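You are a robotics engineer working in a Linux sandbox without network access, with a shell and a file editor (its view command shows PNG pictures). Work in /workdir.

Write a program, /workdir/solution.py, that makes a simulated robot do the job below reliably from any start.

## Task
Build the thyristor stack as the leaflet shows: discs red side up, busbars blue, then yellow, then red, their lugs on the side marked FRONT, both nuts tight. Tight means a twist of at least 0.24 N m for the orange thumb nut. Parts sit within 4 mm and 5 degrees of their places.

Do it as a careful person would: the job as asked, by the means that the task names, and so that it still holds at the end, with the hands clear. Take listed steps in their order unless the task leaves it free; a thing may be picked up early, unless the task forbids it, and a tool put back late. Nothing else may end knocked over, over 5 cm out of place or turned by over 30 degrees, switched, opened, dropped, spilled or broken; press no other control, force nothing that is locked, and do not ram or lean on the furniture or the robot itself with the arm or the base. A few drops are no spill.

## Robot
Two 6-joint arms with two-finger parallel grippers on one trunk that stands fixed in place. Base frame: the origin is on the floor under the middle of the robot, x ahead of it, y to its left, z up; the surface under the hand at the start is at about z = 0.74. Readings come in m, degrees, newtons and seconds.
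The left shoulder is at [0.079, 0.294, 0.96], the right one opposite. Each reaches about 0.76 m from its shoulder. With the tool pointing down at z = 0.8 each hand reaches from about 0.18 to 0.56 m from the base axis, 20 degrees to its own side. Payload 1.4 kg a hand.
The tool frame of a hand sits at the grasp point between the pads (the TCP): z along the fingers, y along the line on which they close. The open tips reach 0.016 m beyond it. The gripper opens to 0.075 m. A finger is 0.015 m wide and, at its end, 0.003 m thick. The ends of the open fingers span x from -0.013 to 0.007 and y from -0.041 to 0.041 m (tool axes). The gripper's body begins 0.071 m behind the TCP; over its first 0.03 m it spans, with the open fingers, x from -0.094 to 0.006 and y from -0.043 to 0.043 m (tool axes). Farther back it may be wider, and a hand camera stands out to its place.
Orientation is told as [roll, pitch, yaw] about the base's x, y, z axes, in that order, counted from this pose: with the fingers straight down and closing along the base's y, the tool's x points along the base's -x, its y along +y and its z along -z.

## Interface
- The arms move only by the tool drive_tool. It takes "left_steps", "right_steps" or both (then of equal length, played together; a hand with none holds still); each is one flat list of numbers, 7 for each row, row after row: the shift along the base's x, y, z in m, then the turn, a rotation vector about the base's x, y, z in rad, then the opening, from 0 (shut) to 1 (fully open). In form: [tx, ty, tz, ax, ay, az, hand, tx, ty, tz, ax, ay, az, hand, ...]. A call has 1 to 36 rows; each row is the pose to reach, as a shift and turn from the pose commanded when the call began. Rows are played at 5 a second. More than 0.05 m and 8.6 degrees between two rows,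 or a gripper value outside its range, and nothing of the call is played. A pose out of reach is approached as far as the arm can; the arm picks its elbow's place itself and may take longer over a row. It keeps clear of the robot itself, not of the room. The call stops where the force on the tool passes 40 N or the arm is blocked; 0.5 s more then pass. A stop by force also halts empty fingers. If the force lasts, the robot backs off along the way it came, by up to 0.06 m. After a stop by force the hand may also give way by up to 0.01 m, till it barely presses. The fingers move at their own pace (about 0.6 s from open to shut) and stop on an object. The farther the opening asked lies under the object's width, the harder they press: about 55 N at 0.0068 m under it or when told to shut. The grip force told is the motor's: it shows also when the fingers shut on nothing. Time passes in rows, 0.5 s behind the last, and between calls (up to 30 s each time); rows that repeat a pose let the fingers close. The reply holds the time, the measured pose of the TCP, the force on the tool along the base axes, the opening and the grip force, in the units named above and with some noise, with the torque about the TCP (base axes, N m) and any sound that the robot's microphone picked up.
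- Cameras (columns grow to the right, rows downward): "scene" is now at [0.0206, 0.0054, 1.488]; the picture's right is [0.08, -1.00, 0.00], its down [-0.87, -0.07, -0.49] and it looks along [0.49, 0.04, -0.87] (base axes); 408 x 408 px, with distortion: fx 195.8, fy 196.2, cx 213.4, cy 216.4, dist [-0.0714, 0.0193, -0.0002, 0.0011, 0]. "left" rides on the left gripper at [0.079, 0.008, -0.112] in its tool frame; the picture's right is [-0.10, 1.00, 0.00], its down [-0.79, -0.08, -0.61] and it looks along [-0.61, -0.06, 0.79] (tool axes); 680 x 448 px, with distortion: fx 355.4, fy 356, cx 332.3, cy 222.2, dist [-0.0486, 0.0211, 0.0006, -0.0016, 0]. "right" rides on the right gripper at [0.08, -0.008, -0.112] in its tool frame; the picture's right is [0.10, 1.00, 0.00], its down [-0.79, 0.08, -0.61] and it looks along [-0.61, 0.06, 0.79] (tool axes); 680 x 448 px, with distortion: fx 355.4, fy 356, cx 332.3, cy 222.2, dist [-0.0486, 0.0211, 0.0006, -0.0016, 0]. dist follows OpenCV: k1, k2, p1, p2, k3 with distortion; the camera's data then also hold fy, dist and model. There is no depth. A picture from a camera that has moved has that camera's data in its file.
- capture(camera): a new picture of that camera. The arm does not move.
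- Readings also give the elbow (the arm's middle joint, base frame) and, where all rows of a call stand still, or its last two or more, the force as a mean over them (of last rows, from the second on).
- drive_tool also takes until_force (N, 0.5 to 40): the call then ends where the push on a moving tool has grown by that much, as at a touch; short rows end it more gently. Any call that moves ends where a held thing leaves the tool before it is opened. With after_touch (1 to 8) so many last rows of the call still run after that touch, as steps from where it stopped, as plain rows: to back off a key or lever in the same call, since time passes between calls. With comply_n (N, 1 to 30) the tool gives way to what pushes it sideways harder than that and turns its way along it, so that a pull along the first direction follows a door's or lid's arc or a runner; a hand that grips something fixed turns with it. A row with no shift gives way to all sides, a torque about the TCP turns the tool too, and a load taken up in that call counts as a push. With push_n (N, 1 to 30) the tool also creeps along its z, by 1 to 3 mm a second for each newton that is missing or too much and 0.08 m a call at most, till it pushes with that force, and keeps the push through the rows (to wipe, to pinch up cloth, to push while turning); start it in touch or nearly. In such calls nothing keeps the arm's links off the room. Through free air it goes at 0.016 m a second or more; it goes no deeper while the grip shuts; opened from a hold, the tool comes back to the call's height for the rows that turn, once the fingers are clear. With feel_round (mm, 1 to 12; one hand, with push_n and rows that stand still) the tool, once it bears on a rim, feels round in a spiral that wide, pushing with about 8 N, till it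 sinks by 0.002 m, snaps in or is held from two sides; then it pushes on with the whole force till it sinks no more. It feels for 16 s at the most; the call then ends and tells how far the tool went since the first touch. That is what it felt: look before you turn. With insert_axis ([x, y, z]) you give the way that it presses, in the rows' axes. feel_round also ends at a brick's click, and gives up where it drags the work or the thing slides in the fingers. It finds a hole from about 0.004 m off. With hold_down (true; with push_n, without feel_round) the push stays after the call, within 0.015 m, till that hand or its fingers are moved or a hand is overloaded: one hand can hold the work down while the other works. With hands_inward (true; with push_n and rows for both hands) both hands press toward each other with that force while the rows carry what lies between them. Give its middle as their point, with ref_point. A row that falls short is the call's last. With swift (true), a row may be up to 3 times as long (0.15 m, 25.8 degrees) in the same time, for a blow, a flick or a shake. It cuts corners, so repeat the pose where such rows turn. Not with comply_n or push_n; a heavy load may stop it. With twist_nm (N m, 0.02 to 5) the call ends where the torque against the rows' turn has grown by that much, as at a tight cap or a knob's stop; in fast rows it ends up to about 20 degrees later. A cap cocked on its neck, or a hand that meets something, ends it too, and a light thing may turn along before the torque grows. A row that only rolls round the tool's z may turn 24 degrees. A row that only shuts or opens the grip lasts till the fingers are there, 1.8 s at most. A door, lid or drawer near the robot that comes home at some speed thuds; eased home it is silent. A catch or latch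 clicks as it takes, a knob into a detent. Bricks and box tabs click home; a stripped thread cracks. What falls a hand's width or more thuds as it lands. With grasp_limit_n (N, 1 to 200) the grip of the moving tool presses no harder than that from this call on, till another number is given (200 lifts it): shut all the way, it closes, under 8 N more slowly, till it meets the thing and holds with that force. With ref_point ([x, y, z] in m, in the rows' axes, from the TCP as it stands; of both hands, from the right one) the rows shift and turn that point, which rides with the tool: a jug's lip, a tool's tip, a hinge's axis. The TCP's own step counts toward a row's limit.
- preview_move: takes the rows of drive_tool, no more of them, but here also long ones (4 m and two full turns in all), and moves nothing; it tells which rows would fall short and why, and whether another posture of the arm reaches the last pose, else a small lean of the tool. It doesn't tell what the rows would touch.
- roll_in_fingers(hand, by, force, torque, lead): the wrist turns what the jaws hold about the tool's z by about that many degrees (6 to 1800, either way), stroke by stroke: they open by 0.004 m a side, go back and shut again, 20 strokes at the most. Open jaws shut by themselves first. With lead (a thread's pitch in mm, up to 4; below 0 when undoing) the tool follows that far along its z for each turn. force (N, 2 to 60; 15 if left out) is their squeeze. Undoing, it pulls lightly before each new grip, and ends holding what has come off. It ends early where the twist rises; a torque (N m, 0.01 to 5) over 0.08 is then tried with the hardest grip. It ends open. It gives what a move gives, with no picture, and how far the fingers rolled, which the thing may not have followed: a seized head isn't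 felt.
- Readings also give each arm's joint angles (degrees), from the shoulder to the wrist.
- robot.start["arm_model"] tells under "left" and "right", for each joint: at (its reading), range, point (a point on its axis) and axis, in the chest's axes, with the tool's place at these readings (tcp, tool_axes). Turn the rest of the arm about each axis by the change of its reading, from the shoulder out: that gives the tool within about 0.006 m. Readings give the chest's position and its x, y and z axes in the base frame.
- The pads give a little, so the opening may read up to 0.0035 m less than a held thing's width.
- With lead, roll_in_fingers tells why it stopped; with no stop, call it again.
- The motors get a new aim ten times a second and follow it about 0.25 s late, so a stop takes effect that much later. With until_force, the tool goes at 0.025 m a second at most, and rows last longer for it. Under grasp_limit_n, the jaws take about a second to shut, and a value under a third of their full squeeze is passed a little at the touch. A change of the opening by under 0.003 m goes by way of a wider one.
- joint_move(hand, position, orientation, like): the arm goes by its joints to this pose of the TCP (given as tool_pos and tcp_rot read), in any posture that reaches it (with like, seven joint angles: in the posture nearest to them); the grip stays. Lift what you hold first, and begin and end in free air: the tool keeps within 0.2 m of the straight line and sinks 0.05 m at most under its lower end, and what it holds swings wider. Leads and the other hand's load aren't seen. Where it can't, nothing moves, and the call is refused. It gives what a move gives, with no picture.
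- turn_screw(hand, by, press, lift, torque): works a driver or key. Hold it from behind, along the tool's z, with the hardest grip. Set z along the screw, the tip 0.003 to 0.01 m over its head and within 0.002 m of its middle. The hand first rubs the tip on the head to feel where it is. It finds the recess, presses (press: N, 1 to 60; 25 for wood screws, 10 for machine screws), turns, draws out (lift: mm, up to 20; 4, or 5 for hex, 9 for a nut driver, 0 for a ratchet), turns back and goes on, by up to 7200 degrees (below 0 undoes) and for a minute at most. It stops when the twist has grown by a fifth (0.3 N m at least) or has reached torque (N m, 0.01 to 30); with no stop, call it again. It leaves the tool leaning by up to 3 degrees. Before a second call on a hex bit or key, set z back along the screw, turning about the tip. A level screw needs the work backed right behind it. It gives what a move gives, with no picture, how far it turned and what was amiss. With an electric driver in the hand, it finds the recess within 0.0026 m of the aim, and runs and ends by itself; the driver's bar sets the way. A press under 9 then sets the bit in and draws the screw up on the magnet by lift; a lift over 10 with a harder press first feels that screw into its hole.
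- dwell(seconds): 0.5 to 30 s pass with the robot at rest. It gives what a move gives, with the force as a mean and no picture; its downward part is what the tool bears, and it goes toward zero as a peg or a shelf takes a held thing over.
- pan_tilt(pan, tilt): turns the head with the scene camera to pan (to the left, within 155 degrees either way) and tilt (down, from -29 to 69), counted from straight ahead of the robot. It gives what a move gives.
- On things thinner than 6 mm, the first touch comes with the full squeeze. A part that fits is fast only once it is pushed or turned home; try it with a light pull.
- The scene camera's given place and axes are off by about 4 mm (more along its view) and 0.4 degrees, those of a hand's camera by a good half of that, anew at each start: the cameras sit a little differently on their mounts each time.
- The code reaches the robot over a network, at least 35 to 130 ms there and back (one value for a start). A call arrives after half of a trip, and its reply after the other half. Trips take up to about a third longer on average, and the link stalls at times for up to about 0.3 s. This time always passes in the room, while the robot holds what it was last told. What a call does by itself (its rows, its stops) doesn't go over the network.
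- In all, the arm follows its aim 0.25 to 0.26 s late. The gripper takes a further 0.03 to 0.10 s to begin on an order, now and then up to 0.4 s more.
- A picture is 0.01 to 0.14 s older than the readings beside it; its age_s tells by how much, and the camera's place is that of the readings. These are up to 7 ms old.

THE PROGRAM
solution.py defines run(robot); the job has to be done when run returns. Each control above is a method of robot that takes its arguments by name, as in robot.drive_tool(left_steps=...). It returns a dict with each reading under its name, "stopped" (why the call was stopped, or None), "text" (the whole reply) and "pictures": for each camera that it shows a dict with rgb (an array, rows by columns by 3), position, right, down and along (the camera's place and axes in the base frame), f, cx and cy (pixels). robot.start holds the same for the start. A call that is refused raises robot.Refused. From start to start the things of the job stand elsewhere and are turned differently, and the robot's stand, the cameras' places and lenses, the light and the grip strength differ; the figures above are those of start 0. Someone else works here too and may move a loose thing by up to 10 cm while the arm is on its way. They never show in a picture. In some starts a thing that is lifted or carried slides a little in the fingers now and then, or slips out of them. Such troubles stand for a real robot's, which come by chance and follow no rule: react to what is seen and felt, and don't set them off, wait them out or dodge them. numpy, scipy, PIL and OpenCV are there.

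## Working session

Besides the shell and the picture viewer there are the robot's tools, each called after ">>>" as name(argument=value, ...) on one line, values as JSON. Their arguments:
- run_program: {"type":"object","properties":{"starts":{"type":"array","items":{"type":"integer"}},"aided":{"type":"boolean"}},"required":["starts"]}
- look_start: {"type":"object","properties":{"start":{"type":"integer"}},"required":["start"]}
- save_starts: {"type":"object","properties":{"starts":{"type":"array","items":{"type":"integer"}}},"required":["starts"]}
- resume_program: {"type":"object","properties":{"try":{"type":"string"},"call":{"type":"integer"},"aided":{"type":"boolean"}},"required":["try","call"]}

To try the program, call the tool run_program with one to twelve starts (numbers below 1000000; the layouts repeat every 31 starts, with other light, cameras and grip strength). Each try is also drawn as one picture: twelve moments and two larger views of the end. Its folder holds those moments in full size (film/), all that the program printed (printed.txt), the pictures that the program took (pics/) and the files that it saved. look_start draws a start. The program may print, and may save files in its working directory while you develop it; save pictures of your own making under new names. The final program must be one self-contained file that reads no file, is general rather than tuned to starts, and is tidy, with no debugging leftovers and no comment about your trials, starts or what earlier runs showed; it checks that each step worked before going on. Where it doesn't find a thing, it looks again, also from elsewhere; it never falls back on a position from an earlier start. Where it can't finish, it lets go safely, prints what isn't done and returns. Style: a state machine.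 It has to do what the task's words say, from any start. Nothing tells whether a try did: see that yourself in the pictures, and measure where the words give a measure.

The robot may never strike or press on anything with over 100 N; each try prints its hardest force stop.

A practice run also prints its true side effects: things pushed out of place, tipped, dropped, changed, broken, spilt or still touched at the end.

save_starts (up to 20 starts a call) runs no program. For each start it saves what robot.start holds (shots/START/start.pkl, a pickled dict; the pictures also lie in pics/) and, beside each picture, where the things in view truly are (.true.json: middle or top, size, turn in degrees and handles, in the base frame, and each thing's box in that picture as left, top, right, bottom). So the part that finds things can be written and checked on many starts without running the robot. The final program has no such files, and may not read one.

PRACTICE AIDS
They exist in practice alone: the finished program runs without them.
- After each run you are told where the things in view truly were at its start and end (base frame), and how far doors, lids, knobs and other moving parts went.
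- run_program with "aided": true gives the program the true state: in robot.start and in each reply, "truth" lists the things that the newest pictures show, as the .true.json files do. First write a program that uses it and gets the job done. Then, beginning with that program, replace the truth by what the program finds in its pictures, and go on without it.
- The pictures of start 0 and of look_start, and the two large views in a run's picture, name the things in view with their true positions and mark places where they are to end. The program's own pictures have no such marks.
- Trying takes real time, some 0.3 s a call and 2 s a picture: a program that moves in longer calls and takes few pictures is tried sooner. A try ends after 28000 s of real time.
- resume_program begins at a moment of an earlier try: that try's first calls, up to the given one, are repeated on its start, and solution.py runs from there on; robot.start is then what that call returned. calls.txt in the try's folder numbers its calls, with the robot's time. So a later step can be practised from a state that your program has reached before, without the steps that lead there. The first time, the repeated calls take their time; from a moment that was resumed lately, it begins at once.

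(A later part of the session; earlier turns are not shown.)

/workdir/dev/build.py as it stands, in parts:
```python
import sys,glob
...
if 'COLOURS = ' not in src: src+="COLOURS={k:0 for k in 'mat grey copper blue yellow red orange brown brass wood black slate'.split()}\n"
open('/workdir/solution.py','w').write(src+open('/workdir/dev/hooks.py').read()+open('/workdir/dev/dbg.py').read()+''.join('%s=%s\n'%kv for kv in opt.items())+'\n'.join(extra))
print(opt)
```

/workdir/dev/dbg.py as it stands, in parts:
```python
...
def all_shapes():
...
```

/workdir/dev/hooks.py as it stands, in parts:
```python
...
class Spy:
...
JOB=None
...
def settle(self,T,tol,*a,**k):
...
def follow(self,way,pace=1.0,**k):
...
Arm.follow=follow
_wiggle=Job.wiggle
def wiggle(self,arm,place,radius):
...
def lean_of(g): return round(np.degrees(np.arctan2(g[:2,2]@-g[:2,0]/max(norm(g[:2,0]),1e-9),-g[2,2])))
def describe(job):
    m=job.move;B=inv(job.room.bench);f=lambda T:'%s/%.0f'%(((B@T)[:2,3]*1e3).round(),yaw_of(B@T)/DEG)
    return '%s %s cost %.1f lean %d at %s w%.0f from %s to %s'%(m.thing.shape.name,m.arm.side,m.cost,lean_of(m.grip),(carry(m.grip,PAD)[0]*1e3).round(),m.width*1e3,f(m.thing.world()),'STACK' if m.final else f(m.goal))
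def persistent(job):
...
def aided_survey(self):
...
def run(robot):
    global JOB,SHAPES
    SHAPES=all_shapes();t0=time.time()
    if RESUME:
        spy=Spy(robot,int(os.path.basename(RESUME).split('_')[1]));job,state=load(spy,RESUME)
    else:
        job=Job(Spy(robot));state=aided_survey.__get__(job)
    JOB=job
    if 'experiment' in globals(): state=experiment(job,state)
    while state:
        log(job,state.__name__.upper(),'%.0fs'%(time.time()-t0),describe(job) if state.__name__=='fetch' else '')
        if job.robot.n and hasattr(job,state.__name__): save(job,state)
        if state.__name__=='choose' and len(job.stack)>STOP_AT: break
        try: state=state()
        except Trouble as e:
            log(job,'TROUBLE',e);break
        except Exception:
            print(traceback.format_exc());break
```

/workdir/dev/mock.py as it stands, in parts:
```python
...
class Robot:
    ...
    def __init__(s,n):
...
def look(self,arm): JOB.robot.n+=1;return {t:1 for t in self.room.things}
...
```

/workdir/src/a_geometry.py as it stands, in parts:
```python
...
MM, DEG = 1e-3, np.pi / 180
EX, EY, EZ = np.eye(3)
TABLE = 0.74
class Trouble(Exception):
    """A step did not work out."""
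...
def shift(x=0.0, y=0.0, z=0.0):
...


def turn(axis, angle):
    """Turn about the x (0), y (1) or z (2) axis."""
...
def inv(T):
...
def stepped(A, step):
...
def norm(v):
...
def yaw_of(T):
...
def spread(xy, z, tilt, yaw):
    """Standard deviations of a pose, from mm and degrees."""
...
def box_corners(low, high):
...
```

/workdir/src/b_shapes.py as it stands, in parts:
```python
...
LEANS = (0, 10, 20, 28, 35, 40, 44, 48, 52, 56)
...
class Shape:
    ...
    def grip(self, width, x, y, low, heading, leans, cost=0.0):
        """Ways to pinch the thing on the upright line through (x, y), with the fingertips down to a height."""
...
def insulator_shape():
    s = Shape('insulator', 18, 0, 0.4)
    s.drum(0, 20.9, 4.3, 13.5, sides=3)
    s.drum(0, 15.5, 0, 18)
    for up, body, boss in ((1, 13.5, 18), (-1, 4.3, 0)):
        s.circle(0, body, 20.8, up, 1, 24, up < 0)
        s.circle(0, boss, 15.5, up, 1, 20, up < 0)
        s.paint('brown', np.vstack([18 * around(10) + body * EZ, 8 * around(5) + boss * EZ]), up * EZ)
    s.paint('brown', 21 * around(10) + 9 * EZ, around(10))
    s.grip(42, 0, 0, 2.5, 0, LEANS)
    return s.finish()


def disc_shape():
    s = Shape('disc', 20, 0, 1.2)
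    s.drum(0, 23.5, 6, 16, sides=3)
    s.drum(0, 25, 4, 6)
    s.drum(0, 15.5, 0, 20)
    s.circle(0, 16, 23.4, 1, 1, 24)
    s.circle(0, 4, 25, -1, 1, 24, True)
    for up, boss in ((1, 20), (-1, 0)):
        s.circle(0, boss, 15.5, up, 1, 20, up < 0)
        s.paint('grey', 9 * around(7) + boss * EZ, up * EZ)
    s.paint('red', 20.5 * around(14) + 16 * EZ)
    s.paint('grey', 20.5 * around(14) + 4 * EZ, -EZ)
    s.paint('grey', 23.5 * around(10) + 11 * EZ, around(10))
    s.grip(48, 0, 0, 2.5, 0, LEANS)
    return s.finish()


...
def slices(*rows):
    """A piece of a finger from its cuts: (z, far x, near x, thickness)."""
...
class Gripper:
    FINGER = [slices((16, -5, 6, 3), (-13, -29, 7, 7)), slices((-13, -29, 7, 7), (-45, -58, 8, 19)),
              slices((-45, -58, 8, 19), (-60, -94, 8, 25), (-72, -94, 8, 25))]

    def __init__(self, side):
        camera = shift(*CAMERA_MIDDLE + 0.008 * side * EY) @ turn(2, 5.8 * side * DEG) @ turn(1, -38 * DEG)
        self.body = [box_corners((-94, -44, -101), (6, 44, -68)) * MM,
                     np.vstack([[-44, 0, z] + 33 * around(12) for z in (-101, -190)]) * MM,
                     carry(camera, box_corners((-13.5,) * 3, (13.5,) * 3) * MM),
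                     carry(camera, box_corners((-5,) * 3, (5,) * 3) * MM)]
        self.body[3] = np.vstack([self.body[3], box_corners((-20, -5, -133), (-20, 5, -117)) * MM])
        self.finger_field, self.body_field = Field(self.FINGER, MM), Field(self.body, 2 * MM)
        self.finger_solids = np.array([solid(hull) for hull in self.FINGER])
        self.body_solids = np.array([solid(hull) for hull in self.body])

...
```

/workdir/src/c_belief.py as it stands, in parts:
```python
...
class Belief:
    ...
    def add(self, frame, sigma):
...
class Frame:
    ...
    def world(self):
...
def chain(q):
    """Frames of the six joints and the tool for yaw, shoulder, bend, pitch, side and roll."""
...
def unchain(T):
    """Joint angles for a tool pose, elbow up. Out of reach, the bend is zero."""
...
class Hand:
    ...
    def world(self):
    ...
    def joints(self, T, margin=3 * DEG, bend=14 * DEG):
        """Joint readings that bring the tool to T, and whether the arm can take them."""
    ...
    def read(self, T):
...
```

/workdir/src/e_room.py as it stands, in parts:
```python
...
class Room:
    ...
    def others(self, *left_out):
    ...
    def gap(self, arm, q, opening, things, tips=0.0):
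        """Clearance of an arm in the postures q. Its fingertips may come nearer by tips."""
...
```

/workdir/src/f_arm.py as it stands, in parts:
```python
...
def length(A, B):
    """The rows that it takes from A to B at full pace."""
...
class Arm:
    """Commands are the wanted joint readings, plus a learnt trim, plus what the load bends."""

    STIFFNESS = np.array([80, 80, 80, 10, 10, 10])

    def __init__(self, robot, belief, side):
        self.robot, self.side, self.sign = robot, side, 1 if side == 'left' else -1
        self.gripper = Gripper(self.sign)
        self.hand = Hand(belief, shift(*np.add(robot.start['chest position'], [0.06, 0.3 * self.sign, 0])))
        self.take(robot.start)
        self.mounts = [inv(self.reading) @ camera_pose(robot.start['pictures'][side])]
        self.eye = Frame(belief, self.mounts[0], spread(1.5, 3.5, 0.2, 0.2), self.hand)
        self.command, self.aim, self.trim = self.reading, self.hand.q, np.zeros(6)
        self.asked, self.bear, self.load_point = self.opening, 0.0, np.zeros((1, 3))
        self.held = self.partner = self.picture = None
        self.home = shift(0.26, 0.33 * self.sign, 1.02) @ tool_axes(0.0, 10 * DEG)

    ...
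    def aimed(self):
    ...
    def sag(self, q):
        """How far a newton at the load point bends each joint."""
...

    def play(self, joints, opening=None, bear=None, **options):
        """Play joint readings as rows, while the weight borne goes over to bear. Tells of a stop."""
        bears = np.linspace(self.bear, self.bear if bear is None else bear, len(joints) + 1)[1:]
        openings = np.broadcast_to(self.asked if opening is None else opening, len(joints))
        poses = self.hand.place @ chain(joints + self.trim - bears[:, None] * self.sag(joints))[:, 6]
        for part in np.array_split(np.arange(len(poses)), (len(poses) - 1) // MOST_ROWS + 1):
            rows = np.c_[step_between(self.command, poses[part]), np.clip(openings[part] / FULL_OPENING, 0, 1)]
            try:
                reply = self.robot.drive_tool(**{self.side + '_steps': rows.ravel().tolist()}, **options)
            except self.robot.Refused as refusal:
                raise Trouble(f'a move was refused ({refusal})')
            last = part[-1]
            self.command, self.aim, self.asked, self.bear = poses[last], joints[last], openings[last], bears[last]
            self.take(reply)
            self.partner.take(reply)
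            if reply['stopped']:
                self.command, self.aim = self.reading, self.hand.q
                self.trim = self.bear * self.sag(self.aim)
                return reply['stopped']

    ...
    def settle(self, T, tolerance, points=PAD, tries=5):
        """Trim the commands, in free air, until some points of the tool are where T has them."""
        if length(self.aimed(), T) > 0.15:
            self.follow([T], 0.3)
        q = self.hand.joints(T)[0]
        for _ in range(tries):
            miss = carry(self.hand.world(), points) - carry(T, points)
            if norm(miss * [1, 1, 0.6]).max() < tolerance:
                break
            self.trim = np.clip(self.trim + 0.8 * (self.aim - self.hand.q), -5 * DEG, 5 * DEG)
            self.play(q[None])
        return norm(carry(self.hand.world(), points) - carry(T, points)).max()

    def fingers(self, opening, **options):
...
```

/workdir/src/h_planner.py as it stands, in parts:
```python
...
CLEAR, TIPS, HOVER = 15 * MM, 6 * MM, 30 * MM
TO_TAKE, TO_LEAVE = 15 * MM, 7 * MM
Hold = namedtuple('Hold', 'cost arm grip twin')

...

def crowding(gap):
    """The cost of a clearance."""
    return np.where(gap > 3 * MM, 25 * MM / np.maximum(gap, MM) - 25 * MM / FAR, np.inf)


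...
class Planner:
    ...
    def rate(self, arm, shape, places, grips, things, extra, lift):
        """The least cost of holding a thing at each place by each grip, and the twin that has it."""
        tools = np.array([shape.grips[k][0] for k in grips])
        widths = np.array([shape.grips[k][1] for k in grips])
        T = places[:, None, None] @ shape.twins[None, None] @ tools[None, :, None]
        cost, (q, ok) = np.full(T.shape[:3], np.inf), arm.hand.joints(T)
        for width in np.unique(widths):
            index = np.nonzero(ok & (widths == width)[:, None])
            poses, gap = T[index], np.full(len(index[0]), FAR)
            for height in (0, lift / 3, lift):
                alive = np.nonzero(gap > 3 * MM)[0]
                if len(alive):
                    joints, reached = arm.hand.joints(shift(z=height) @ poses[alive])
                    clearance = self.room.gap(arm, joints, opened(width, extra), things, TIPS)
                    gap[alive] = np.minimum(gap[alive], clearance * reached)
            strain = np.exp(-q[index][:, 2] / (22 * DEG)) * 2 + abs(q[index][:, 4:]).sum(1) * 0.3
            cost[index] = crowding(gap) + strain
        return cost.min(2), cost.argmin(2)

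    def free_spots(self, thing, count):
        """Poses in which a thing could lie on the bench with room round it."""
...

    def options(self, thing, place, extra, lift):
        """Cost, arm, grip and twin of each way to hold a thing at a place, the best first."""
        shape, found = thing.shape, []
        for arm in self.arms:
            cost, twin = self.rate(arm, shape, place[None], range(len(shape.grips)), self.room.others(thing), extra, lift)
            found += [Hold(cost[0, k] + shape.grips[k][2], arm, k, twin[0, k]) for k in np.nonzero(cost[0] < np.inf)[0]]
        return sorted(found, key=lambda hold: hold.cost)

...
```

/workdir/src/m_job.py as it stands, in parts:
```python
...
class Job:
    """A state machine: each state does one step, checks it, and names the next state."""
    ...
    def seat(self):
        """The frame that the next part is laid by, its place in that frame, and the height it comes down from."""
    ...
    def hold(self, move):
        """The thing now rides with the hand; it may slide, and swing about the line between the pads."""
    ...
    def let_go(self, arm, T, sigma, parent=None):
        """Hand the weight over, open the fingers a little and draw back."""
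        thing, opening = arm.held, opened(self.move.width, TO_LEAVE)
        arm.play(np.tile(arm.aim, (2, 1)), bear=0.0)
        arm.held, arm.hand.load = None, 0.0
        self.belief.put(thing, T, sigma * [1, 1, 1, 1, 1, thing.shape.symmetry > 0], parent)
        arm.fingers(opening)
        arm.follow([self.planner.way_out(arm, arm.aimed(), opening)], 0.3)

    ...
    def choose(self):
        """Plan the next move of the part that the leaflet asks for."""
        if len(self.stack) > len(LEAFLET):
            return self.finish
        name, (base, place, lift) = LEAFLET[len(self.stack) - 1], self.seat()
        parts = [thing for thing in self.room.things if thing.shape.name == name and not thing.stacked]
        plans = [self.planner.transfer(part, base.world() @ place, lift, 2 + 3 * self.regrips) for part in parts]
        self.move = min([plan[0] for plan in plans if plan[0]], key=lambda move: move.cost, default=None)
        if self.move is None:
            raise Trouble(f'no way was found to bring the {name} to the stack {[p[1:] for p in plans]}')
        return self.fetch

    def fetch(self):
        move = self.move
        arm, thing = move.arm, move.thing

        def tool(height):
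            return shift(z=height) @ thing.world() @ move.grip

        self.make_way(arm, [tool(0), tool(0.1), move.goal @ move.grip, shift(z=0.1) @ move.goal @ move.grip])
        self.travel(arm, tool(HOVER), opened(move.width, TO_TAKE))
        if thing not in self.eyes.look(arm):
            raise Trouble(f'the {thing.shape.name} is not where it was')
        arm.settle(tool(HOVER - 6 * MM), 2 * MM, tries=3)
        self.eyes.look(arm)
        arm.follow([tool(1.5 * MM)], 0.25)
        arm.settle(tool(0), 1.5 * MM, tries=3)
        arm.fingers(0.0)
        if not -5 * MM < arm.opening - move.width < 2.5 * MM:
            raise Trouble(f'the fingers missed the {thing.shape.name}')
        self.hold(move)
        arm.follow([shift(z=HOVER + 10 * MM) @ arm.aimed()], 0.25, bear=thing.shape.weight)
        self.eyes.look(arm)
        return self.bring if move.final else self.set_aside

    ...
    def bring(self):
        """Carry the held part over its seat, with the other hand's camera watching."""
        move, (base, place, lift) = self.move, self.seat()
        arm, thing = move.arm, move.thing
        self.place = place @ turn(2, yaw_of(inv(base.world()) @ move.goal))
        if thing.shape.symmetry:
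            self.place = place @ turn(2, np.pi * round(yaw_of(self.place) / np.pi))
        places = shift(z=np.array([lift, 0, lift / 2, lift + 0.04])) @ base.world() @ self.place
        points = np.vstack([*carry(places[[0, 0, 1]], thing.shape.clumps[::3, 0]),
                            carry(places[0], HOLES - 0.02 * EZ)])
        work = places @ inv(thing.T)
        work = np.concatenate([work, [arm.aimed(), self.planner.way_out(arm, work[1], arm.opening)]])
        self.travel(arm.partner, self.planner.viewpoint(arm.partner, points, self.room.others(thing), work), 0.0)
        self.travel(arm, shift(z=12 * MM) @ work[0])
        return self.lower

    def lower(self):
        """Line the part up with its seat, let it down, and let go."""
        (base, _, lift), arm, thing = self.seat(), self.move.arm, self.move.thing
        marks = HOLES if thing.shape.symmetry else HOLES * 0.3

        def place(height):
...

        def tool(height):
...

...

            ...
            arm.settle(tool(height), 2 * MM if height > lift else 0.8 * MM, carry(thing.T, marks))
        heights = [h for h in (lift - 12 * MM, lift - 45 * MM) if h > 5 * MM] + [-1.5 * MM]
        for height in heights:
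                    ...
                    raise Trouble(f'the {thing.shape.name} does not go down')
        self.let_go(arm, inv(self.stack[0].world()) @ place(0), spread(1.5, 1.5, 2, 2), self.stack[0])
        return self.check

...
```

View /workdir/m.png

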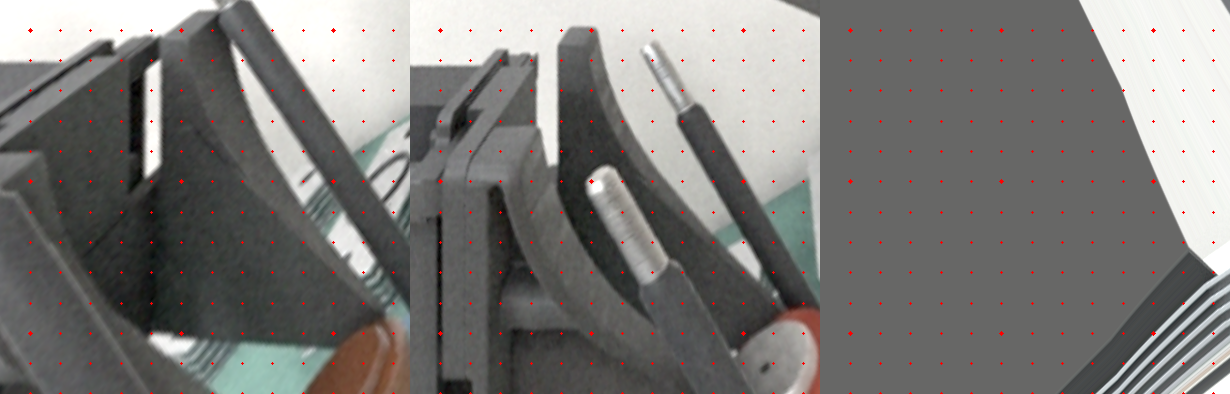

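```bash
cd /workdir; python3 - <<'E'
s=open('src/b_shapes.py').read()
a=s.index("    FINGER = [");b=s.index("    def __init__(self, side)")
s=s[:a]+"""    FINGER = [slices((16, -5, 6, 3), (-12, -30, 7, 7)), slices((-12, -30, 7, 7), (-38, -60, 8, 17)),
              slices((-38, -60, 8, 17), (-51, -95, 8, 19), (-58, -95, 8, 21), (-72, -95, 8, 25))]

"""+s[b:]
s=s.replace("box_corners((-94, -44, -101), (6, 44, -68))","box_corners((-94, -44, -101), (6, 44, -70))")
s=s.replace("    s.grip(42, 0, 0, 2.5, 0, LEANS)\n","    s.grip(42, 0, 0, 2.5, 0, (-20, -12) + LEANS[:-1])\n    s.grip(42, 0, 0, 6, 0, (56, 61, 63))\n")
s=s.replace("    s.grip(48, 0, 0, 2.5, 0, LEANS)\n","    s.grip(50, 0, 0, 2.5, 0, (-20, -12) + LEANS + (60, 63, 66))\n")
open('src/b_shapes.py','w').write(s)

s=open('src/h_planner.py').read()
a=s.index("Hold = namedtuple");b=s.index("def crowding")
s=s[:a]+'''Hold = namedtuple('Hold', 'cost arm grip place')
Move = namedtuple('Move', 'cost thing arm grip width goal final')


def move_between(cost, thing, take, place, final):
    """Take a thing by a hold, and put it at a place: in the stack (final), or on the bench."""
    twin, (grip, width, _) = inv(thing.world()) @ take.place, thing.shape.grips[take.grip]
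    return Move(cost, thing, take.arm, twin @ grip, width, place @ inv(twin), final)


'''+s[b:]
s=s.replace('"""The least cost of holding a thing at each place by each grip, and the twin that has it."""','"""The least cost of holding a thing at each place by each grip, and the twin of the place that has it."""')
s=s.replace("        return cost.min(2), cost.argmin(2)\n","        return cost.min(2), places[:, None] @ shape.twins[cost.argmin(2)]\n")
a=s.index("    def options(")
s=s[:a]+'''    def holds(self, thing, place, extra, lift, loosely=False):
        """The ways to hold a thing at a place, the best first. Loosely, it may hang a little askew or high."""
        shape, found = thing.shape, []
        for arm in self.arms:
            places, costs = [place], [0]
            if loosely:
                across = np.cross(place[:3, 3] - arm.hand.place[:3, 3], EZ)
                for tilt, high, cost in ((3, 0.8, 1), (6, 1.6, 2.5), (0, 3, 3), (0, 6, 6)):
                    places.append(stepped(place, np.r_[high * MM * EZ, tilt * DEG * across / norm(across)]))
                    costs.append(cost)
            cost, twins = self.rate(arm, shape, np.array(places), range(len(shape.grips)),
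                                    self.room.others(thing), extra, lift)
            cost += np.add.outer(costs, [grip[2] for grip in shape.grips])
            found += [Hold(cost[n, k], arm, k, twins[n, k]) for k, n in enumerate(cost.argmin(0)) if cost[n, k] < np.inf]
        return sorted(found, key=lambda hold: hold.cost)

    def best_at(self, thing, spots, holds, extra):
        """For each spot, the least cost of going on with one of the holds, that hold, and the spot's twin for it."""
        best = [(np.inf, None, None)] * len(spots)
        for arm in self.arms:
            own = [hold for hold in holds if hold.arm is arm][:6]
            if own and len(spots):
                cost, twins = self.rate(arm, thing.shape, spots, [hold.grip for hold in own],
                                        self.room.others(thing), extra, HOVER)
                cost += [hold.cost for hold in own]
                best = [min(old, (cost[n, k], own[k], twins[n, k]), key=lambda entry: entry[0])
                        for n, (old, k) in enumerate(zip(best, cost.argmin(1)))]
        return best

    def transfer(self, thing, leaves, patience):
        """The next move toward one of the holds at a thing's seat: straight there, or to a spot for a better grip."""
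        shape, takes = thing.shape, self.holds(thing, thing.world(), TO_TAKE, HOVER)
        moves = [move_between(take.cost + leave.cost - shape.grips[take.grip][2], thing, take, leave.place, True)
                 for take in takes for leave in leaves if (take.arm, take.grip) == (leave.arm, leave.grip)]
        direct = min([move.cost for move in moves], default=np.inf)
        if takes and leaves and direct > leaves[0].cost + patience + 1:
            spots = self.free_spots(thing, 400 if shape.symmetry else 50)
            onward = np.array([entry[0] for entry in self.best_at(thing, spots, leaves, TO_TAKE)])
            good = np.argsort(onward)[:60 if shape.symmetry else 10]
            for n, (cost, take, place) in zip(good, self.best_at(thing, spots[good], takes, TO_LEAVE)):
                if onward[n] + cost < np.inf:
                    way = norm(place[:3, 3] - thing.world()[:3, 3])
                    moves.append(move_between(onward[n] + patience + 0.3 * cost + 2 * way, thing, take, place, False))
        return min(moves, key=lambda move: move.cost, default=None)
'''
open('src/h_planner.py','w').write(s)

s=open('src/f_arm.py').read()
s=s.replace('''    """Commands are the wanted joint readings, plus a learnt trim, plus what the load bends."""

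    STIFFNESS = np.array([80, 80, 80, 10, 10, 10])
''','''    """Commands are the wanted joint readings, plus a learnt trim, plus what friction and the load take away."""

    STIFFNESS = np.array([80, 80, 80, 10, 10, 10])
    FRICTION = np.array([0.1, 0.33, 0.3, 0.22, 0.18, 0.16]) * DEG
''')
s=s.replace("self.command, self.aim, self.trim = self.reading, self.hand.q, np.zeros(6)","self.command, self.aim, self.trim, self.lead = self.reading, self.hand.q, np.zeros(6), np.zeros(6)")
s=s.replace("""        poses = self.hand.place @ chain(joints + self.trim - bears[:, None] * self.sag(joints))[:, 6]
""","""        leads = [self.lead_on(change) for change in np.diff(np.vstack([self.aim, joints]), axis=0)]
        poses = self.hand.place @ chain(joints + self.trim + leads - bears[:, None] * self.sag(joints))[:, 6]
""")
s=s.replace("""    def play(self, joints""","""    def lead_on(self, change):
        self.lead = np.clip(self.lead + 1.5 * change, -self.FRICTION, self.FRICTION)
        return self.lead

    def play(self, joints""")
s=s.replace("self.trim = self.bear * self.sag(self.aim)","self.trim, self.lead = self.bear * self.sag(self.aim), np.zeros(6)")
s=s.replace("""            self.trim = np.clip(self.trim + 0.8 * (self.aim - self.hand.q), -5 * DEG, 5 * DEG)
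""","""            self.lead_on(0.5 * (self.aim - self.hand.q))
            self.trim = np.clip(self.trim + 0.6 * (self.aim - self.hand.q), -5 * DEG, 5 * DEG)
""")
open('src/f_arm.py','w').write(s)

s=open('src/m_job.py').read()
s=s.replace("""        plans = [self.planner.transfer(part, base.world() @ place, lift, 2 + 3 * self.regrips) for part in parts]
        self.move = min([plan[0] for plan in plans if plan[0]], key=lambda move: move.cost, default=None)
        if self.move is None:
            raise Trouble(f'no way was found to bring the {name} to the stack {[p[1:] for p in plans]}')
""","""        moves = [self.planner.transfer(part, self.planner.holds(part, base.world() @ place, TO_LEAVE, lift,
                                                                not part.shape.symmetry), 2 + 3 * self.regrips)
                 for part in parts]
        self.move = min(filter(None, moves), key=lambda move: move.cost, default=None)
        if self.move is None:
            raise Trouble(f'no way was found to bring the {name} to the stack')
""")
s=s.replace("""        arm.settle(tool(HOVER - 6 * MM), 2 * MM, tries=3)
        self.eyes.look(arm)
""","""        surprise = length(arm.aimed(), tool(HOVER))
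        arm.settle(tool(HOVER - 10 * MM), 2 * MM, tries=3)
        if surprise > 0.07:
            self.eyes.look(arm)
""")
s=s.replace("""        self.eyes.look(arm)
        arm.settle(shift(z=12 * MM) @ move.goal @ inv(thing.T), 2 * MM, tries=3)
""","""        arm.settle(shift(z=12 * MM) @ move.goal @ inv(thing.T), 3 * MM, tries=2)
""")
s=s.replace("""        self.place = place @ turn(2, yaw_of(inv(base.world()) @ move.goal))
""","""        self.place = inv(base.world()) @ move.goal
        self.place[:2, 3] = 0
""")
s=s.replace("""        self.let_go(arm, inv(self.stack[0].world()) @ place(0), spread(1.5, 1.5, 2, 2), self.stack[0])
""","""        seated = base.world() @ level @ turn(2, yaw_of(self.place))
        self.let_go(arm, inv(self.stack[0].world()) @ seated, spread(1.5, 1.5, 2, 2), self.stack[0])
""").replace("(base, _, lift), arm, thing = self.seat(), self.move.arm, self.move.thing","(base, level, lift), arm, thing = self.seat(), self.move.arm, self.move.thing")
s=s.replace("""        arm.play(np.tile(arm.aim, (2, 1)), bear=0.0)
""","")
s=s.replace("""        arm.fingers(opening)
        arm.follow([self.planner.way_out""","""        arm.play(np.tile(arm.aim, (4, 1)), [arm.asked, arm.asked, opening, opening], bear=[0, 0, 0, 0])
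        arm.follow([self.planner.way_out""")
s=s.replace("+ [-1.5 * MM]","+ [-2.5 * MM]")
open('src/m_job.py','w').write(s)
s=open('src/f_arm.py').read()
s=s.replace("""        bears = np.linspace(self.bear, self.bear if bear is None else bear, len(joints) + 1)[1:]
""","""        bears = np.linspace(self.bear, self.bear if bear is None else bear, min(len(joints), 3) + 1)[1:]
        bears = np.pad(bears, (0, len(joints) - len(bears)), 'edge')
""")
open('src/f_arm.py','w').write(s)
s=open('src/m_job.py').read()
s=s.replace("np.tile(arm.aim, (4, 1)), [arm.asked, arm.asked, opening, opening], bear=[0, 0, 0, 0])","np.tile(arm.aim, (5, 1)), [arm.asked] * 3 + [opening] * 2, bear=0.0)")
open('src/m_job.py','w').write(s)

s=open('dev/hooks.py').read()
s=s.replace("_wiggle=Job.wiggle","""_play=Arm.play;PLAYS=[]
def play(self,joints,*a,**k):
    q0=self.hand.q;r=_play(self,joints,*a,**k)
    PLAYS.append(dict(n=JOB.robot.n,side=self.side,q0=q0,q=self.hand.q,aim=self.aim,cmd=unchain(inv(self.hand.place)@self.command),trim=self.trim,lead=self.lead,rows=len(joints),held=self.held and self.held.shape.name,sag=self.sag(self.aim),bear=self.bear,op=self.opening))
    return r
Arm.play=play
_wiggle=Job.wiggle""")
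s=s.replace("""            print(traceback.format_exc());break
""","""            print(traceback.format_exc());break
    if PLAYS: pickle.dump(PLAYS,open('plays.pkl','wb'))
""")
s=s.replace("'STACK' if m.final else f(m.goal))","'STACK tilt %.0f z %.0f'%(np.degrees(np.arccos(min(1,m.goal[2,2]))),(m.goal[2,3]-TABLE)*1e3) if m.final else f(m.goal))")
open('dev/hooks.py','w').write(s)
E
python3 dev/build.py; time python3 dev/mock.py 0 22 6 8 | cut -c1-150
```

```text
{'RESUME': 'None', 'STOP_AT': '99', 'VERBOSE': '0'}
start 0
  FETCH 7s insulator left cost 12.4 lean 10 at [ 0. -0.  6.] w42 from [  52. -113.]/159 to [ 125. -168.]/148
  FETCH 9s insulator left cost 9.8 lean 61 at [-0.  0. 12.] w42 from [ 125. -168.]/148 to STACK tilt 0 z 18
  FETCH 9s blue busbar left cost 2.0 lean 44 at [-22. -48.   9.] w18 from [ 179. -109.]/-73 to STACK tilt 0 z 33
  FETCH 11s cooling block left cost 8.8 lean 28 at [ 0. -0.  9.] w56 from [-155.  -81.]/-7 to [ 132. -176.]/-167
  FETCH 11s cooling block right cost 5.3 lean 56 at [-48.  -0.  10.] w56 from [ 132. -176.]/-167 to STACK tilt 0 z 36
  FETCH 13s disc left cost 6.9 lean 66 at [0. 0. 8.] w50 from [ -77. -193.]/-14 to STACK tilt 3 z 59
  FETCH 13s yellow busbar left cost 1.8 lean 44 at [ -0. -48.   9.] w18 from [175.  20.]/10 to STACK tilt 0 z 79
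  FETCH 14s cooling block left cost 7.6 lean 28 at [-0.  0.  9.] w56 from [-190. -194.]/-23 to [ 139. -168.]/-174
  FETCH 15s cooling block right cost 4.2 lean 56 at [-34.   0.  10.] w56 from [ 139. -168.]/-174 to STACK tilt 0 z 82
  FETCH 16s disc right cost 4.2 lean 66 at [0. 0. 8.] w50 from [  40. -202.]/-79 to STACK tilt 0 z 104
  FETCH 16s red busbar right cost 2.6 lean 28 at [ 22. -48.  12.] w4 from [159. 119.]/10 to STACK tilt 0 z 123
  TROUBLE no way was found to bring the cooling block to the stack
  calls 242 rows 1106 stack 8
start 22
  FETCH 6s insulator left cost 13.0 lean 20 at [0. 0. 7.] w42 from [ 25. -83.]/99 to [ 208. -197.]/89
  FETCH 8s insulator left cost 10.1 lean 61 at [ 0.  0. 12.] w42 from [ 208. -197.]/89 to STACK tilt 0 z 18
  FETCH 8s blue busbar left cost 4.3 lean 40 at [-22. -48.   9.] w18 from [ 154. -139.]/-100 to STACK tilt 0 z 33
  FETCH 9s cooling block left cost 9.6 lean 10 at [0. 0. 8.] w56 from [-165. -177.]/-8 to [ 165. -192.]/-176
  FETCH 10s cooling block right cost 6.3 lean 56 at [-42.  -0.  10.] w56 from [ 165. -192.]/-176 to STACK tilt 0 z 36
  FETCH 11s disc left cost 7.0 lean 66 at [ 0. -0.  8.] w50 from [ -49. -195.]/-18 to STACK tilt 0 z 58
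  FETCH 12s yellow busbar left cost 1.8 lean 44 at [ -0. -48.   9.] w18 from [165. -12.]/-7 to STACK tilt 0 z 79
  FETCH 13s cooling block left cost 8.2 lean 35 at [ 0. -0.  9.] w56 from [-154.  -85.]/-5 to [ 178. -195.]/-171
  FETCH 13s cooling block right cost 4.5 lean 56 at [-34.  -0.  10.] w56 from [ 178. -195.]/-171 to STACK tilt 0 z 82
  FETCH 14s disc right cost 4.5 lean 66 at [ 0. -0.  8.] w50 from [  55. -177.]/2 to STACK tilt 0 z 104
  FETCH 14s red busbar right cost 2.5 lean 35 at [ 22. -48.  12.] w4 from [176.  87.]/-7 to STACK tilt 0 z 123
  TROUBLE no way was found to bring the cooling block to the stack
  calls 241 rows 1153 stack 8
start 6
  FETCH 6s insulator right cost 7.2 lean -20 at [0. 0. 7.] w42 from [ 100. -216.]/-167 to STACK tilt 0 z 15
  FETCH 6s blue busbar right cost 4.2 lean 0 at [-22. -48.   6.] w18 from [ 172. -126.]/-0 to STACK tilt 0 z 33
  FETCH 8s cooling block right cost 9.1 lean 20 at [0. 0. 9.] w56 from [-134.  -86.]/2 to [ -86. -104.]/-67
  FETCH 9s cooling block right cost 6.4 lean 56 at [48.  0. 10.] w56 from [ -86. -104.]/-67 to STACK tilt 0 z 36
  FETCH 12s disc left cost 6.5 lean 66 at [ 0. -0.  8.] w50 from [  23. -187.]/-10 to STACK tilt 3 z 59
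  FETCH 13s yellow busbar right cost 1.6 lean 0 at [ -0. -48.   6.] w18 from [172. -25.]/-0 to STACK tilt 0 z 79
  FETCH 13s cooling block right cost 5.0 lean 48 at [42. -0. 10.] w56 from [-177. -175.]/-2 to STACK tilt 0 z 82
  FETCH 14s disc right cost 5.1 lean 0 at [0. 0. 6.] w50 from [ 51. -88.]/-103 to STACK tilt 3 z 104
  TROUBLE the right arm finds no free way
  calls 185 rows 887 stack 6
start 8
  FETCH 5s insulator right cost 8.2 lean -20 at [0. 0. 7.] w42 from [  14. -100.]/-0 to STACK tilt 0 z 15
  FETCH 5s blue busbar left cost 1.5 lean 48 at [-22. -48.   9.] w18 from [ 182. -107.]/-0 to STACK tilt 0 z 33
  FETCH 6s cooling block right cost 7.3 lean 52 at [-48.  -0.  10.] w56 from [-206. -200.]/-174 to STACK tilt 0 z 36
  FETCH 8s disc left cost 6.6 lean 66 at [0. 0. 8.] w50 from [  58. -175.]/9 to STACK tilt 3 z 59
  FETCH 8s yellow busbar left cost 1.8 lean 44 at [  0. -48.   9.] w18 from [182.  -7.]/-0 to STACK tilt 0 z 79
  FETCH 9s cooling block right cost 6.1 lean 52 at [-34.  -0.  10.] w56 from [-162.  -87.]/175 to STACK tilt 0 z 82
  FETCH 10s disc right cost 4.6 lean 60 at [0. 0. 8.] w50 from [-102. -167.]/4 to STACK tilt 0 z 104
  FETCH 10s red busbar right cost 2.4 lean 20 at [ 22. -48.  12.] w4 from [192.  96.]/-76 to STACK tilt 0 z 123
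  TROUBLE no way was found to bring the cooling block to the stack
  calls 199 rows 899 stack 8
real	1m7.267s
user	1m2.744s
sys	0m4.696s
```

```bash
cd /workdir; cat > dev/t11.py <<'E'
import sys
args=sys.argv[1:];sys.argv=sys.argv[:1]
exec(open('/workdir/dev/mock.py').read())
SHAPES=all_shapes()
for n in map(int,args):
    JOB=job=Job(Spy(Robot(n)));aided_survey(job);foot=job.stack[0];B=inv(job.room.bench)
    for name,z in(('insulator',15.5),('disc',58.5),('disc',103.5)):
        th=[t for t in job.room.things if t.shape.name==name][0];print(n,name)
        for h in job.planner.holds(th,foot.T@shift(z=z*MM),TO_LEAVE,.007,True)[:6]:
            g,w,_=th.shape.grips[h.grip];T=h.place@g;q=h.arm.hand.joints(T)[0]
            print('  ',h.arm.side,'cost %.1f'%h.cost,'lean',lean_of(g),'tilt %.0f'%np.degrees(np.arccos(min(1,h.place[2,2]))),'z %.0f'%((h.place[2,3]-TABLE)*1e3),'head %.0f'%(yaw_of(B@h.place)/DEG),q/DEG,'gap',[(job.room.gap(h.arm,q[None],w+e,t,TIPS)*1e3).round(1)[0] for e,t in((.007,job.room.others(th)),(.007,[foot]),(0,[foot]),(0,[]))])
E
python3 dev/t11.py 0 22
```

```text
0 insulator
   left cost 9.7 lean 61 tilt 0 z 18 head 90 [-30.12  50.61  89.64 -34.18 -12.98   7.34] gap [np.float64(4.0), np.float64(4.0), np.float64(4.0), np.float64(4.0)]
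0 disc
   left cost 6.4 lean 66 tilt 3 z 59 head 90 [-29.72  46.42  96.19 -44.64 -14.01   6.15] gap [np.float64(5.2), np.float64(5.2), np.float64(8.3), np.float64(17.8)]
   left cost 7.7 lean 63 tilt 3 z 59 head 90 [-29.93  45.46  94.17 -38.61 -13.48   6.8 ] gap [np.float64(4.1), np.float64(4.1), np.float64(7.1), np.float64(20.0)]
   left cost 8.7 lean 60 tilt 0 z 58 head 90 [-30.2   44.68  88.98 -26.58 -12.78   7.53] gap [np.float64(3.0), np.float64(3.0), np.float64(3.6), np.float64(20.0)]
   right cost 8.8 lean 66 tilt 6 z 60 head -160 [ 18.9   47.01  94.77 -39.61  41.73 -21.58] gap [np.float64(5.7), np.float64(5.7), np.float64(5.7), np.float64(12.7)]
0 disc
   right cost 2.6 lean 66 tilt 0 z 104 head 170 [ 28.18  34.77 100.96 -35.33   6.23  -2.79] gap [np.float64(12.0), np.float64(12.0), np.float64(12.0), np.float64(20.0)]
   right cost 2.9 lean 63 tilt 0 z 104 head 170 [ 28.28  34.32  98.3  -29.22   5.99  -3.06] gap [np.float64(10.0), np.float64(10.0), np.float64(10.0), np.float64(20.0)]
   right cost 3.4 lean 60 tilt 0 z 104 head 160 [ 31.49  34.18  95.37 -23.15  -5.62   3.25] gap [np.float64(8.0), np.float64(8.0), np.float64(6.0), np.float64(20.0)]
   left cost 3.9 lean 63 tilt 0 z 104 head 160 [-46.7   56.63  49.18  28.79  57.77 -53.93] gap [np.float64(9.0), np.float64(9.0), np.float64(6.0), np.float64(20.0)]
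   left cost 4.0 lean 66 tilt 0 z 104 head 160 [-47.35  56.13  52.35  23.49  60.52 -51.96] gap [np.float64(9.0), np.float64(9.0), np.float64(6.0), np.float64(20.0)]
   left cost 4.2 lean 60 tilt 0 z 104 head 160 [-46.02  57.3   45.87  33.67  54.98 -55.48] gap [np.float64(8.0), np.float64(8.0), np.float64(6.0), np.float64(20.0)]
22 insulator
   left cost 9.7 lean 61 tilt 0 z 18 head 90 [-24.18  52.82  84.42 -30.34 -18.11  10.44] gap [np.float64(4.0), np.float64(4.0), np.float64(4.0), np.float64(4.0)]
22 disc
   left cost 6.5 lean 66 tilt 0 z 58 head 90 [-23.71  47.98  88.86 -35.07 -19.37   9.  ] gap [np.float64(4.2), np.float64(4.2), np.float64(6.7), np.float64(20.0)]
   left cost 7.8 lean 63 tilt 3 z 59 head 90 [-23.92  47.68  89.13 -35.   -18.81   9.68] gap [np.float64(4.2), np.float64(4.2), np.float64(7.3), np.float64(20.0)]
   left cost 8.8 lean 60 tilt 0 z 58 head 90 [-24.28  47.19  83.71 -22.97 -17.84  10.71] gap [np.float64(3.0), np.float64(3.0), np.float64(3.6), np.float64(20.0)]
   right cost 9.4 lean 66 tilt 6 z 60 head -170 [ 23.88  52.11  85.95 -40.66  28.49 -13.01] gap [np.float64(4.0), np.float64(4.0), np.float64(4.0), np.float64(11.1)]
   left cost 11.2 lean 56 tilt 6 z 60 head 90 [-24.55  46.73  86.12 -26.97 -17.08  11.39] gap [np.float64(3.0), np.float64(3.0), np.float64(5.5), np.float64(20.0)]
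22 disc
   right cost 2.6 lean 66 tilt 0 z 104 head 170 [ 29.92  42.55  86.38 -28.61   4.64  -2.07] gap [np.float64(12.0), np.float64(12.0), np.float64(12.0), np.float64(20.0)]
   right cost 2.9 lean 63 tilt 0 z 104 head 170 [ 29.99  42.45  83.43 -22.55   4.47  -2.28] gap [np.float64(10.0), np.float64(10.0), np.float64(10.0), np.float64(20.0)]
   right cost 3.5 lean 60 tilt 0 z 104 head 160 [ 32.84  42.77  79.89 -16.19  -6.79   3.94] gap [np.float64(8.0), np.float64(8.0), np.float64(6.0), np.float64(20.0)]
   left cost 3.6 lean 66 tilt 0 z 104 head 170 [-42.68  66.85  30.27  43.51  63.19 -61.76] gap [np.float64(12.0), np.float64(12.0), np.float64(12.0), np.float64(20.0)]
   left cost 3.8 lean 63 tilt 0 z 104 head 160 [-41.23  55.51  52.55  19.83  54.63 -45.86] gap [np.float64(9.0), np.float64(9.0), np.float64(6.0), np.float64(20.0)]
   left cost 4.1 lean 60 tilt 0 z 104 head 160 [-40.57  56.24  48.95  25.43  52.05 -47.75] gap [np.float64(8.0), np.float64(8.0), np.float64(6.0), np.float64(20.0)]
```

```bash
cd /workdir; ls -la . src dev runs; wc -l src/*.py dev/*.py
```

```text
.:
total 17192
drwxr-xr-x  8 agent agent    4096 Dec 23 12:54 .
drwxr-xr-x 22 root  root     4096 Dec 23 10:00 ..
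-rw-r--r--  1 agent agent 1427768 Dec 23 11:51 a.png
-rw-r--r--  1 agent agent 1181264 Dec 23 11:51 b.png
-rw-r--r--  1 agent agent 2915923 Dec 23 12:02 dbg_007_start7.png
-rw-r--r--  1 agent agent 3585893 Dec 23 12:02 dbg_008_start0.png
-rw-r--r--  1 agent agent 3389336 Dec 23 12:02 dbg_008_start21.png
-rw-r--r--  1 agent agent 3256941 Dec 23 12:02 dbg_008_start22.png
drwxr-xr-x  2 agent agent    4096 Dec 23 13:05 dev
-rw-r--r--  1 agent agent  513086 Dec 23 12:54 m.png
-rw-r--r--  1 agent agent 1186380 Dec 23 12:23 m2.png
drwxr-xr-x  2 agent agent    4096 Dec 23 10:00 pics
drwxr-xr-x 15 agent agent    4096 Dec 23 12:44 runs
drwxr-xr-x 33 agent agent    4096 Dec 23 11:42 shots
-rw-r--r--  1 agent agent   76205 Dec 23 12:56 solution.py
drwxr-xr-x  2 agent agent    4096 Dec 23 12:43 src
drwxr-xr-x  3 agent agent    4096 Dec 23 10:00 start0
-rw-r--r--  1 agent agent     533 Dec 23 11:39 survey.py
-rw-r--r--  1 agent agent      63 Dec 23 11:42 survey2.py
-rw-r--r--  1 agent agent   11775 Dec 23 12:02 t2.txt

dev:
total 336
drwxr-xr-x 2 agent agent   4096 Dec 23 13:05 .
drwxr-xr-x 8 agent agent   4096 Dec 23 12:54 ..
-rw-r--r-- 1 agent agent   1384 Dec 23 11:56 base.py
-rw-r--r-- 1 agent agent    710 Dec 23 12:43 build.py
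-rw-r--r-- 1 agent agent  42194 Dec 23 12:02 cams.pkl
-rw-r--r-- 1 agent agent  42228 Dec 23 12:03 cams2.pkl
-rw-r--r-- 1 agent agent   2919 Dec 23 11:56 collect.py
-rw-r--r-- 1 agent agent    528 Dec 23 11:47 crop.py
-rw-r--r-- 1 agent agent   2457 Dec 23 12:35 dbg.py
-rw-r--r-- 1 agent agent  14879 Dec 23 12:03 dims.pkl
-rw-r--r-- 1 agent agent    819 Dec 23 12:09 e1.py
-rw-r--r-- 1 agent agent   1049 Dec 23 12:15 e2.py
-rw-r--r-- 1 agent agent 105321 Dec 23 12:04 err.pkl
-rw-r--r-- 1 agent agent   4378 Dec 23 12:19 fing.py
-rw-r--r-- 1 agent agent   7009 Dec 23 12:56 hooks.py
-rw-r--r-- 1 agent agent   2042 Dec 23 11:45 kin.py
-rw-r--r-- 1 agent agent    261 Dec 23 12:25 lib.py
-rw-r--r-- 1 agent agent   1501 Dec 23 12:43 mock.py
-rw-r--r-- 1 agent agent    714 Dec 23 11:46 mont.py
-rw-r--r-- 1 agent agent   1256 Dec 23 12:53 off.py
-rw-r--r-- 1 agent agent  10644 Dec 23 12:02 see0.py
-rw-r--r-- 1 agent agent   1110 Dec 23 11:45 t1.py
-rw-r--r-- 1 agent agent    876 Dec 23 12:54 t10.py
-rw-r--r-- 1 agent agent    877 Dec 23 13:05 t11.py
-rw-r--r-- 1 agent agent   1221 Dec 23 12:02 t2.py
-rw-r--r-- 1 agent agent   2943 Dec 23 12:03 t3.py
-rw-r--r-- 1 agent agent   1386 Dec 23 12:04 t4.py
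-rw-r--r-- 1 agent agent   1121 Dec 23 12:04 t5.py
-rw-r--r-- 1 agent agent   3212 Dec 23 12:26 t6.py
-rw-r--r-- 1 agent agent   1030 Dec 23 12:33 t7.py
-rw-r--r-- 1 agent agent    882 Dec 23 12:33 t8.py
-rw-r--r-- 1 agent agent   2513 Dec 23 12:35 t9.py

runs:
total 60
drwxr-xr-x 15 agent agent 4096 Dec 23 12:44 .
drwxr-xr-x  8 agent agent 4096 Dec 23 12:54 ..
drwxr-xr-x  3 agent agent 4096 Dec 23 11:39 002_start1
drwxr-xr-x  4 agent agent 4096 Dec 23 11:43 004_start0
drwxr-xr-x  4 agent agent 4096 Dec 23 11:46 005_start0
drwxr-xr-x  4 agent agent 4096 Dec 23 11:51 006_start0
drwxr-xr-x  4 agent agent 4096 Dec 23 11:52 007_start0
drwxr-xr-x  4 agent agent 4096 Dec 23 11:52 007_start21
drwxr-xr-x  4 agent agent 4096 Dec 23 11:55 007_start7
drwxr-xr-x  4 agent agent 4096 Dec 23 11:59 008_start0
drwxr-xr-x  4 agent agent 4096 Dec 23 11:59 008_start21
drwxr-xr-x  4 agent agent 4096 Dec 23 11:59 008_start22
drwxr-xr-x  4 agent agent 4096 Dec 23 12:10 009_start0
drwxr-xr-x  4 agent agent 4096 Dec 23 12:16 010_start0
drwxr-xr-x  4 agent agent 4096 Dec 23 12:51 011_start0

src:
total 92
drwxr-xr-x 2 agent agent  4096 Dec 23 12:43 .
drwxr-xr-x 8 agent agent  4096 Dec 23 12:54 ..
-rw-r--r-- 1 agent agent  5091 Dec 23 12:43 a_geometry.py
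-rw-r--r-- 1 agent agent 12395 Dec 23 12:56 b_shapes.py
-rw-r--r-- 1 agent agent  6776 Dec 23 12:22 c_belief.py
-rw-r--r-- 1 agent agent  8226 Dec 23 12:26 d_vision.py
-rw-r--r-- 1 agent agent  3680 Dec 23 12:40 e_room.py
-rw-r--r-- 1 agent agent  5638 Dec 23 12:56 f_arm.py
-rw-r--r-- 1 agent agent  2946 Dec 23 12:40 g_eyes.py
-rw-r--r-- 1 agent agent 11829 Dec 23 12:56 h_planner.py
-rw-r--r-- 1 agent agent 10016 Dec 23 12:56 m_job.py
   165 src/a_geometry.py
   268 src/b_shapes.py
   167 src/c_belief.py
   155 src/d_vision.py
    79 src/e_room.py
   112 src/f_arm.py
    65 src/g_eyes.py
   198 src/h_planner.py
   194 src/m_job.py
    24 dev/base.py
    10 dev/build.py
    60 dev/collect.py
    11 dev/crop.py
    34 dev/dbg.py
    21 dev/e1.py
    20 dev/e2.py
    72 dev/fing.py
   127 dev/hooks.py
    49 dev/kin.py
     4 dev/lib.py
    28 dev/mock.py
    14 dev/mont.py
    23 dev/off.py
   179 dev/see0.py
    23 dev/t1.py
    12 dev/t10.py
    11 dev/t11.py
    27 dev/t2.py
    50 dev/t3.py
    27 dev/t4.py
    22 dev/t5.py
    41 dev/t6.py
    15 dev/t7.py
    13 dev/t8.py
    45 dev/t9.py
  2365 total
```

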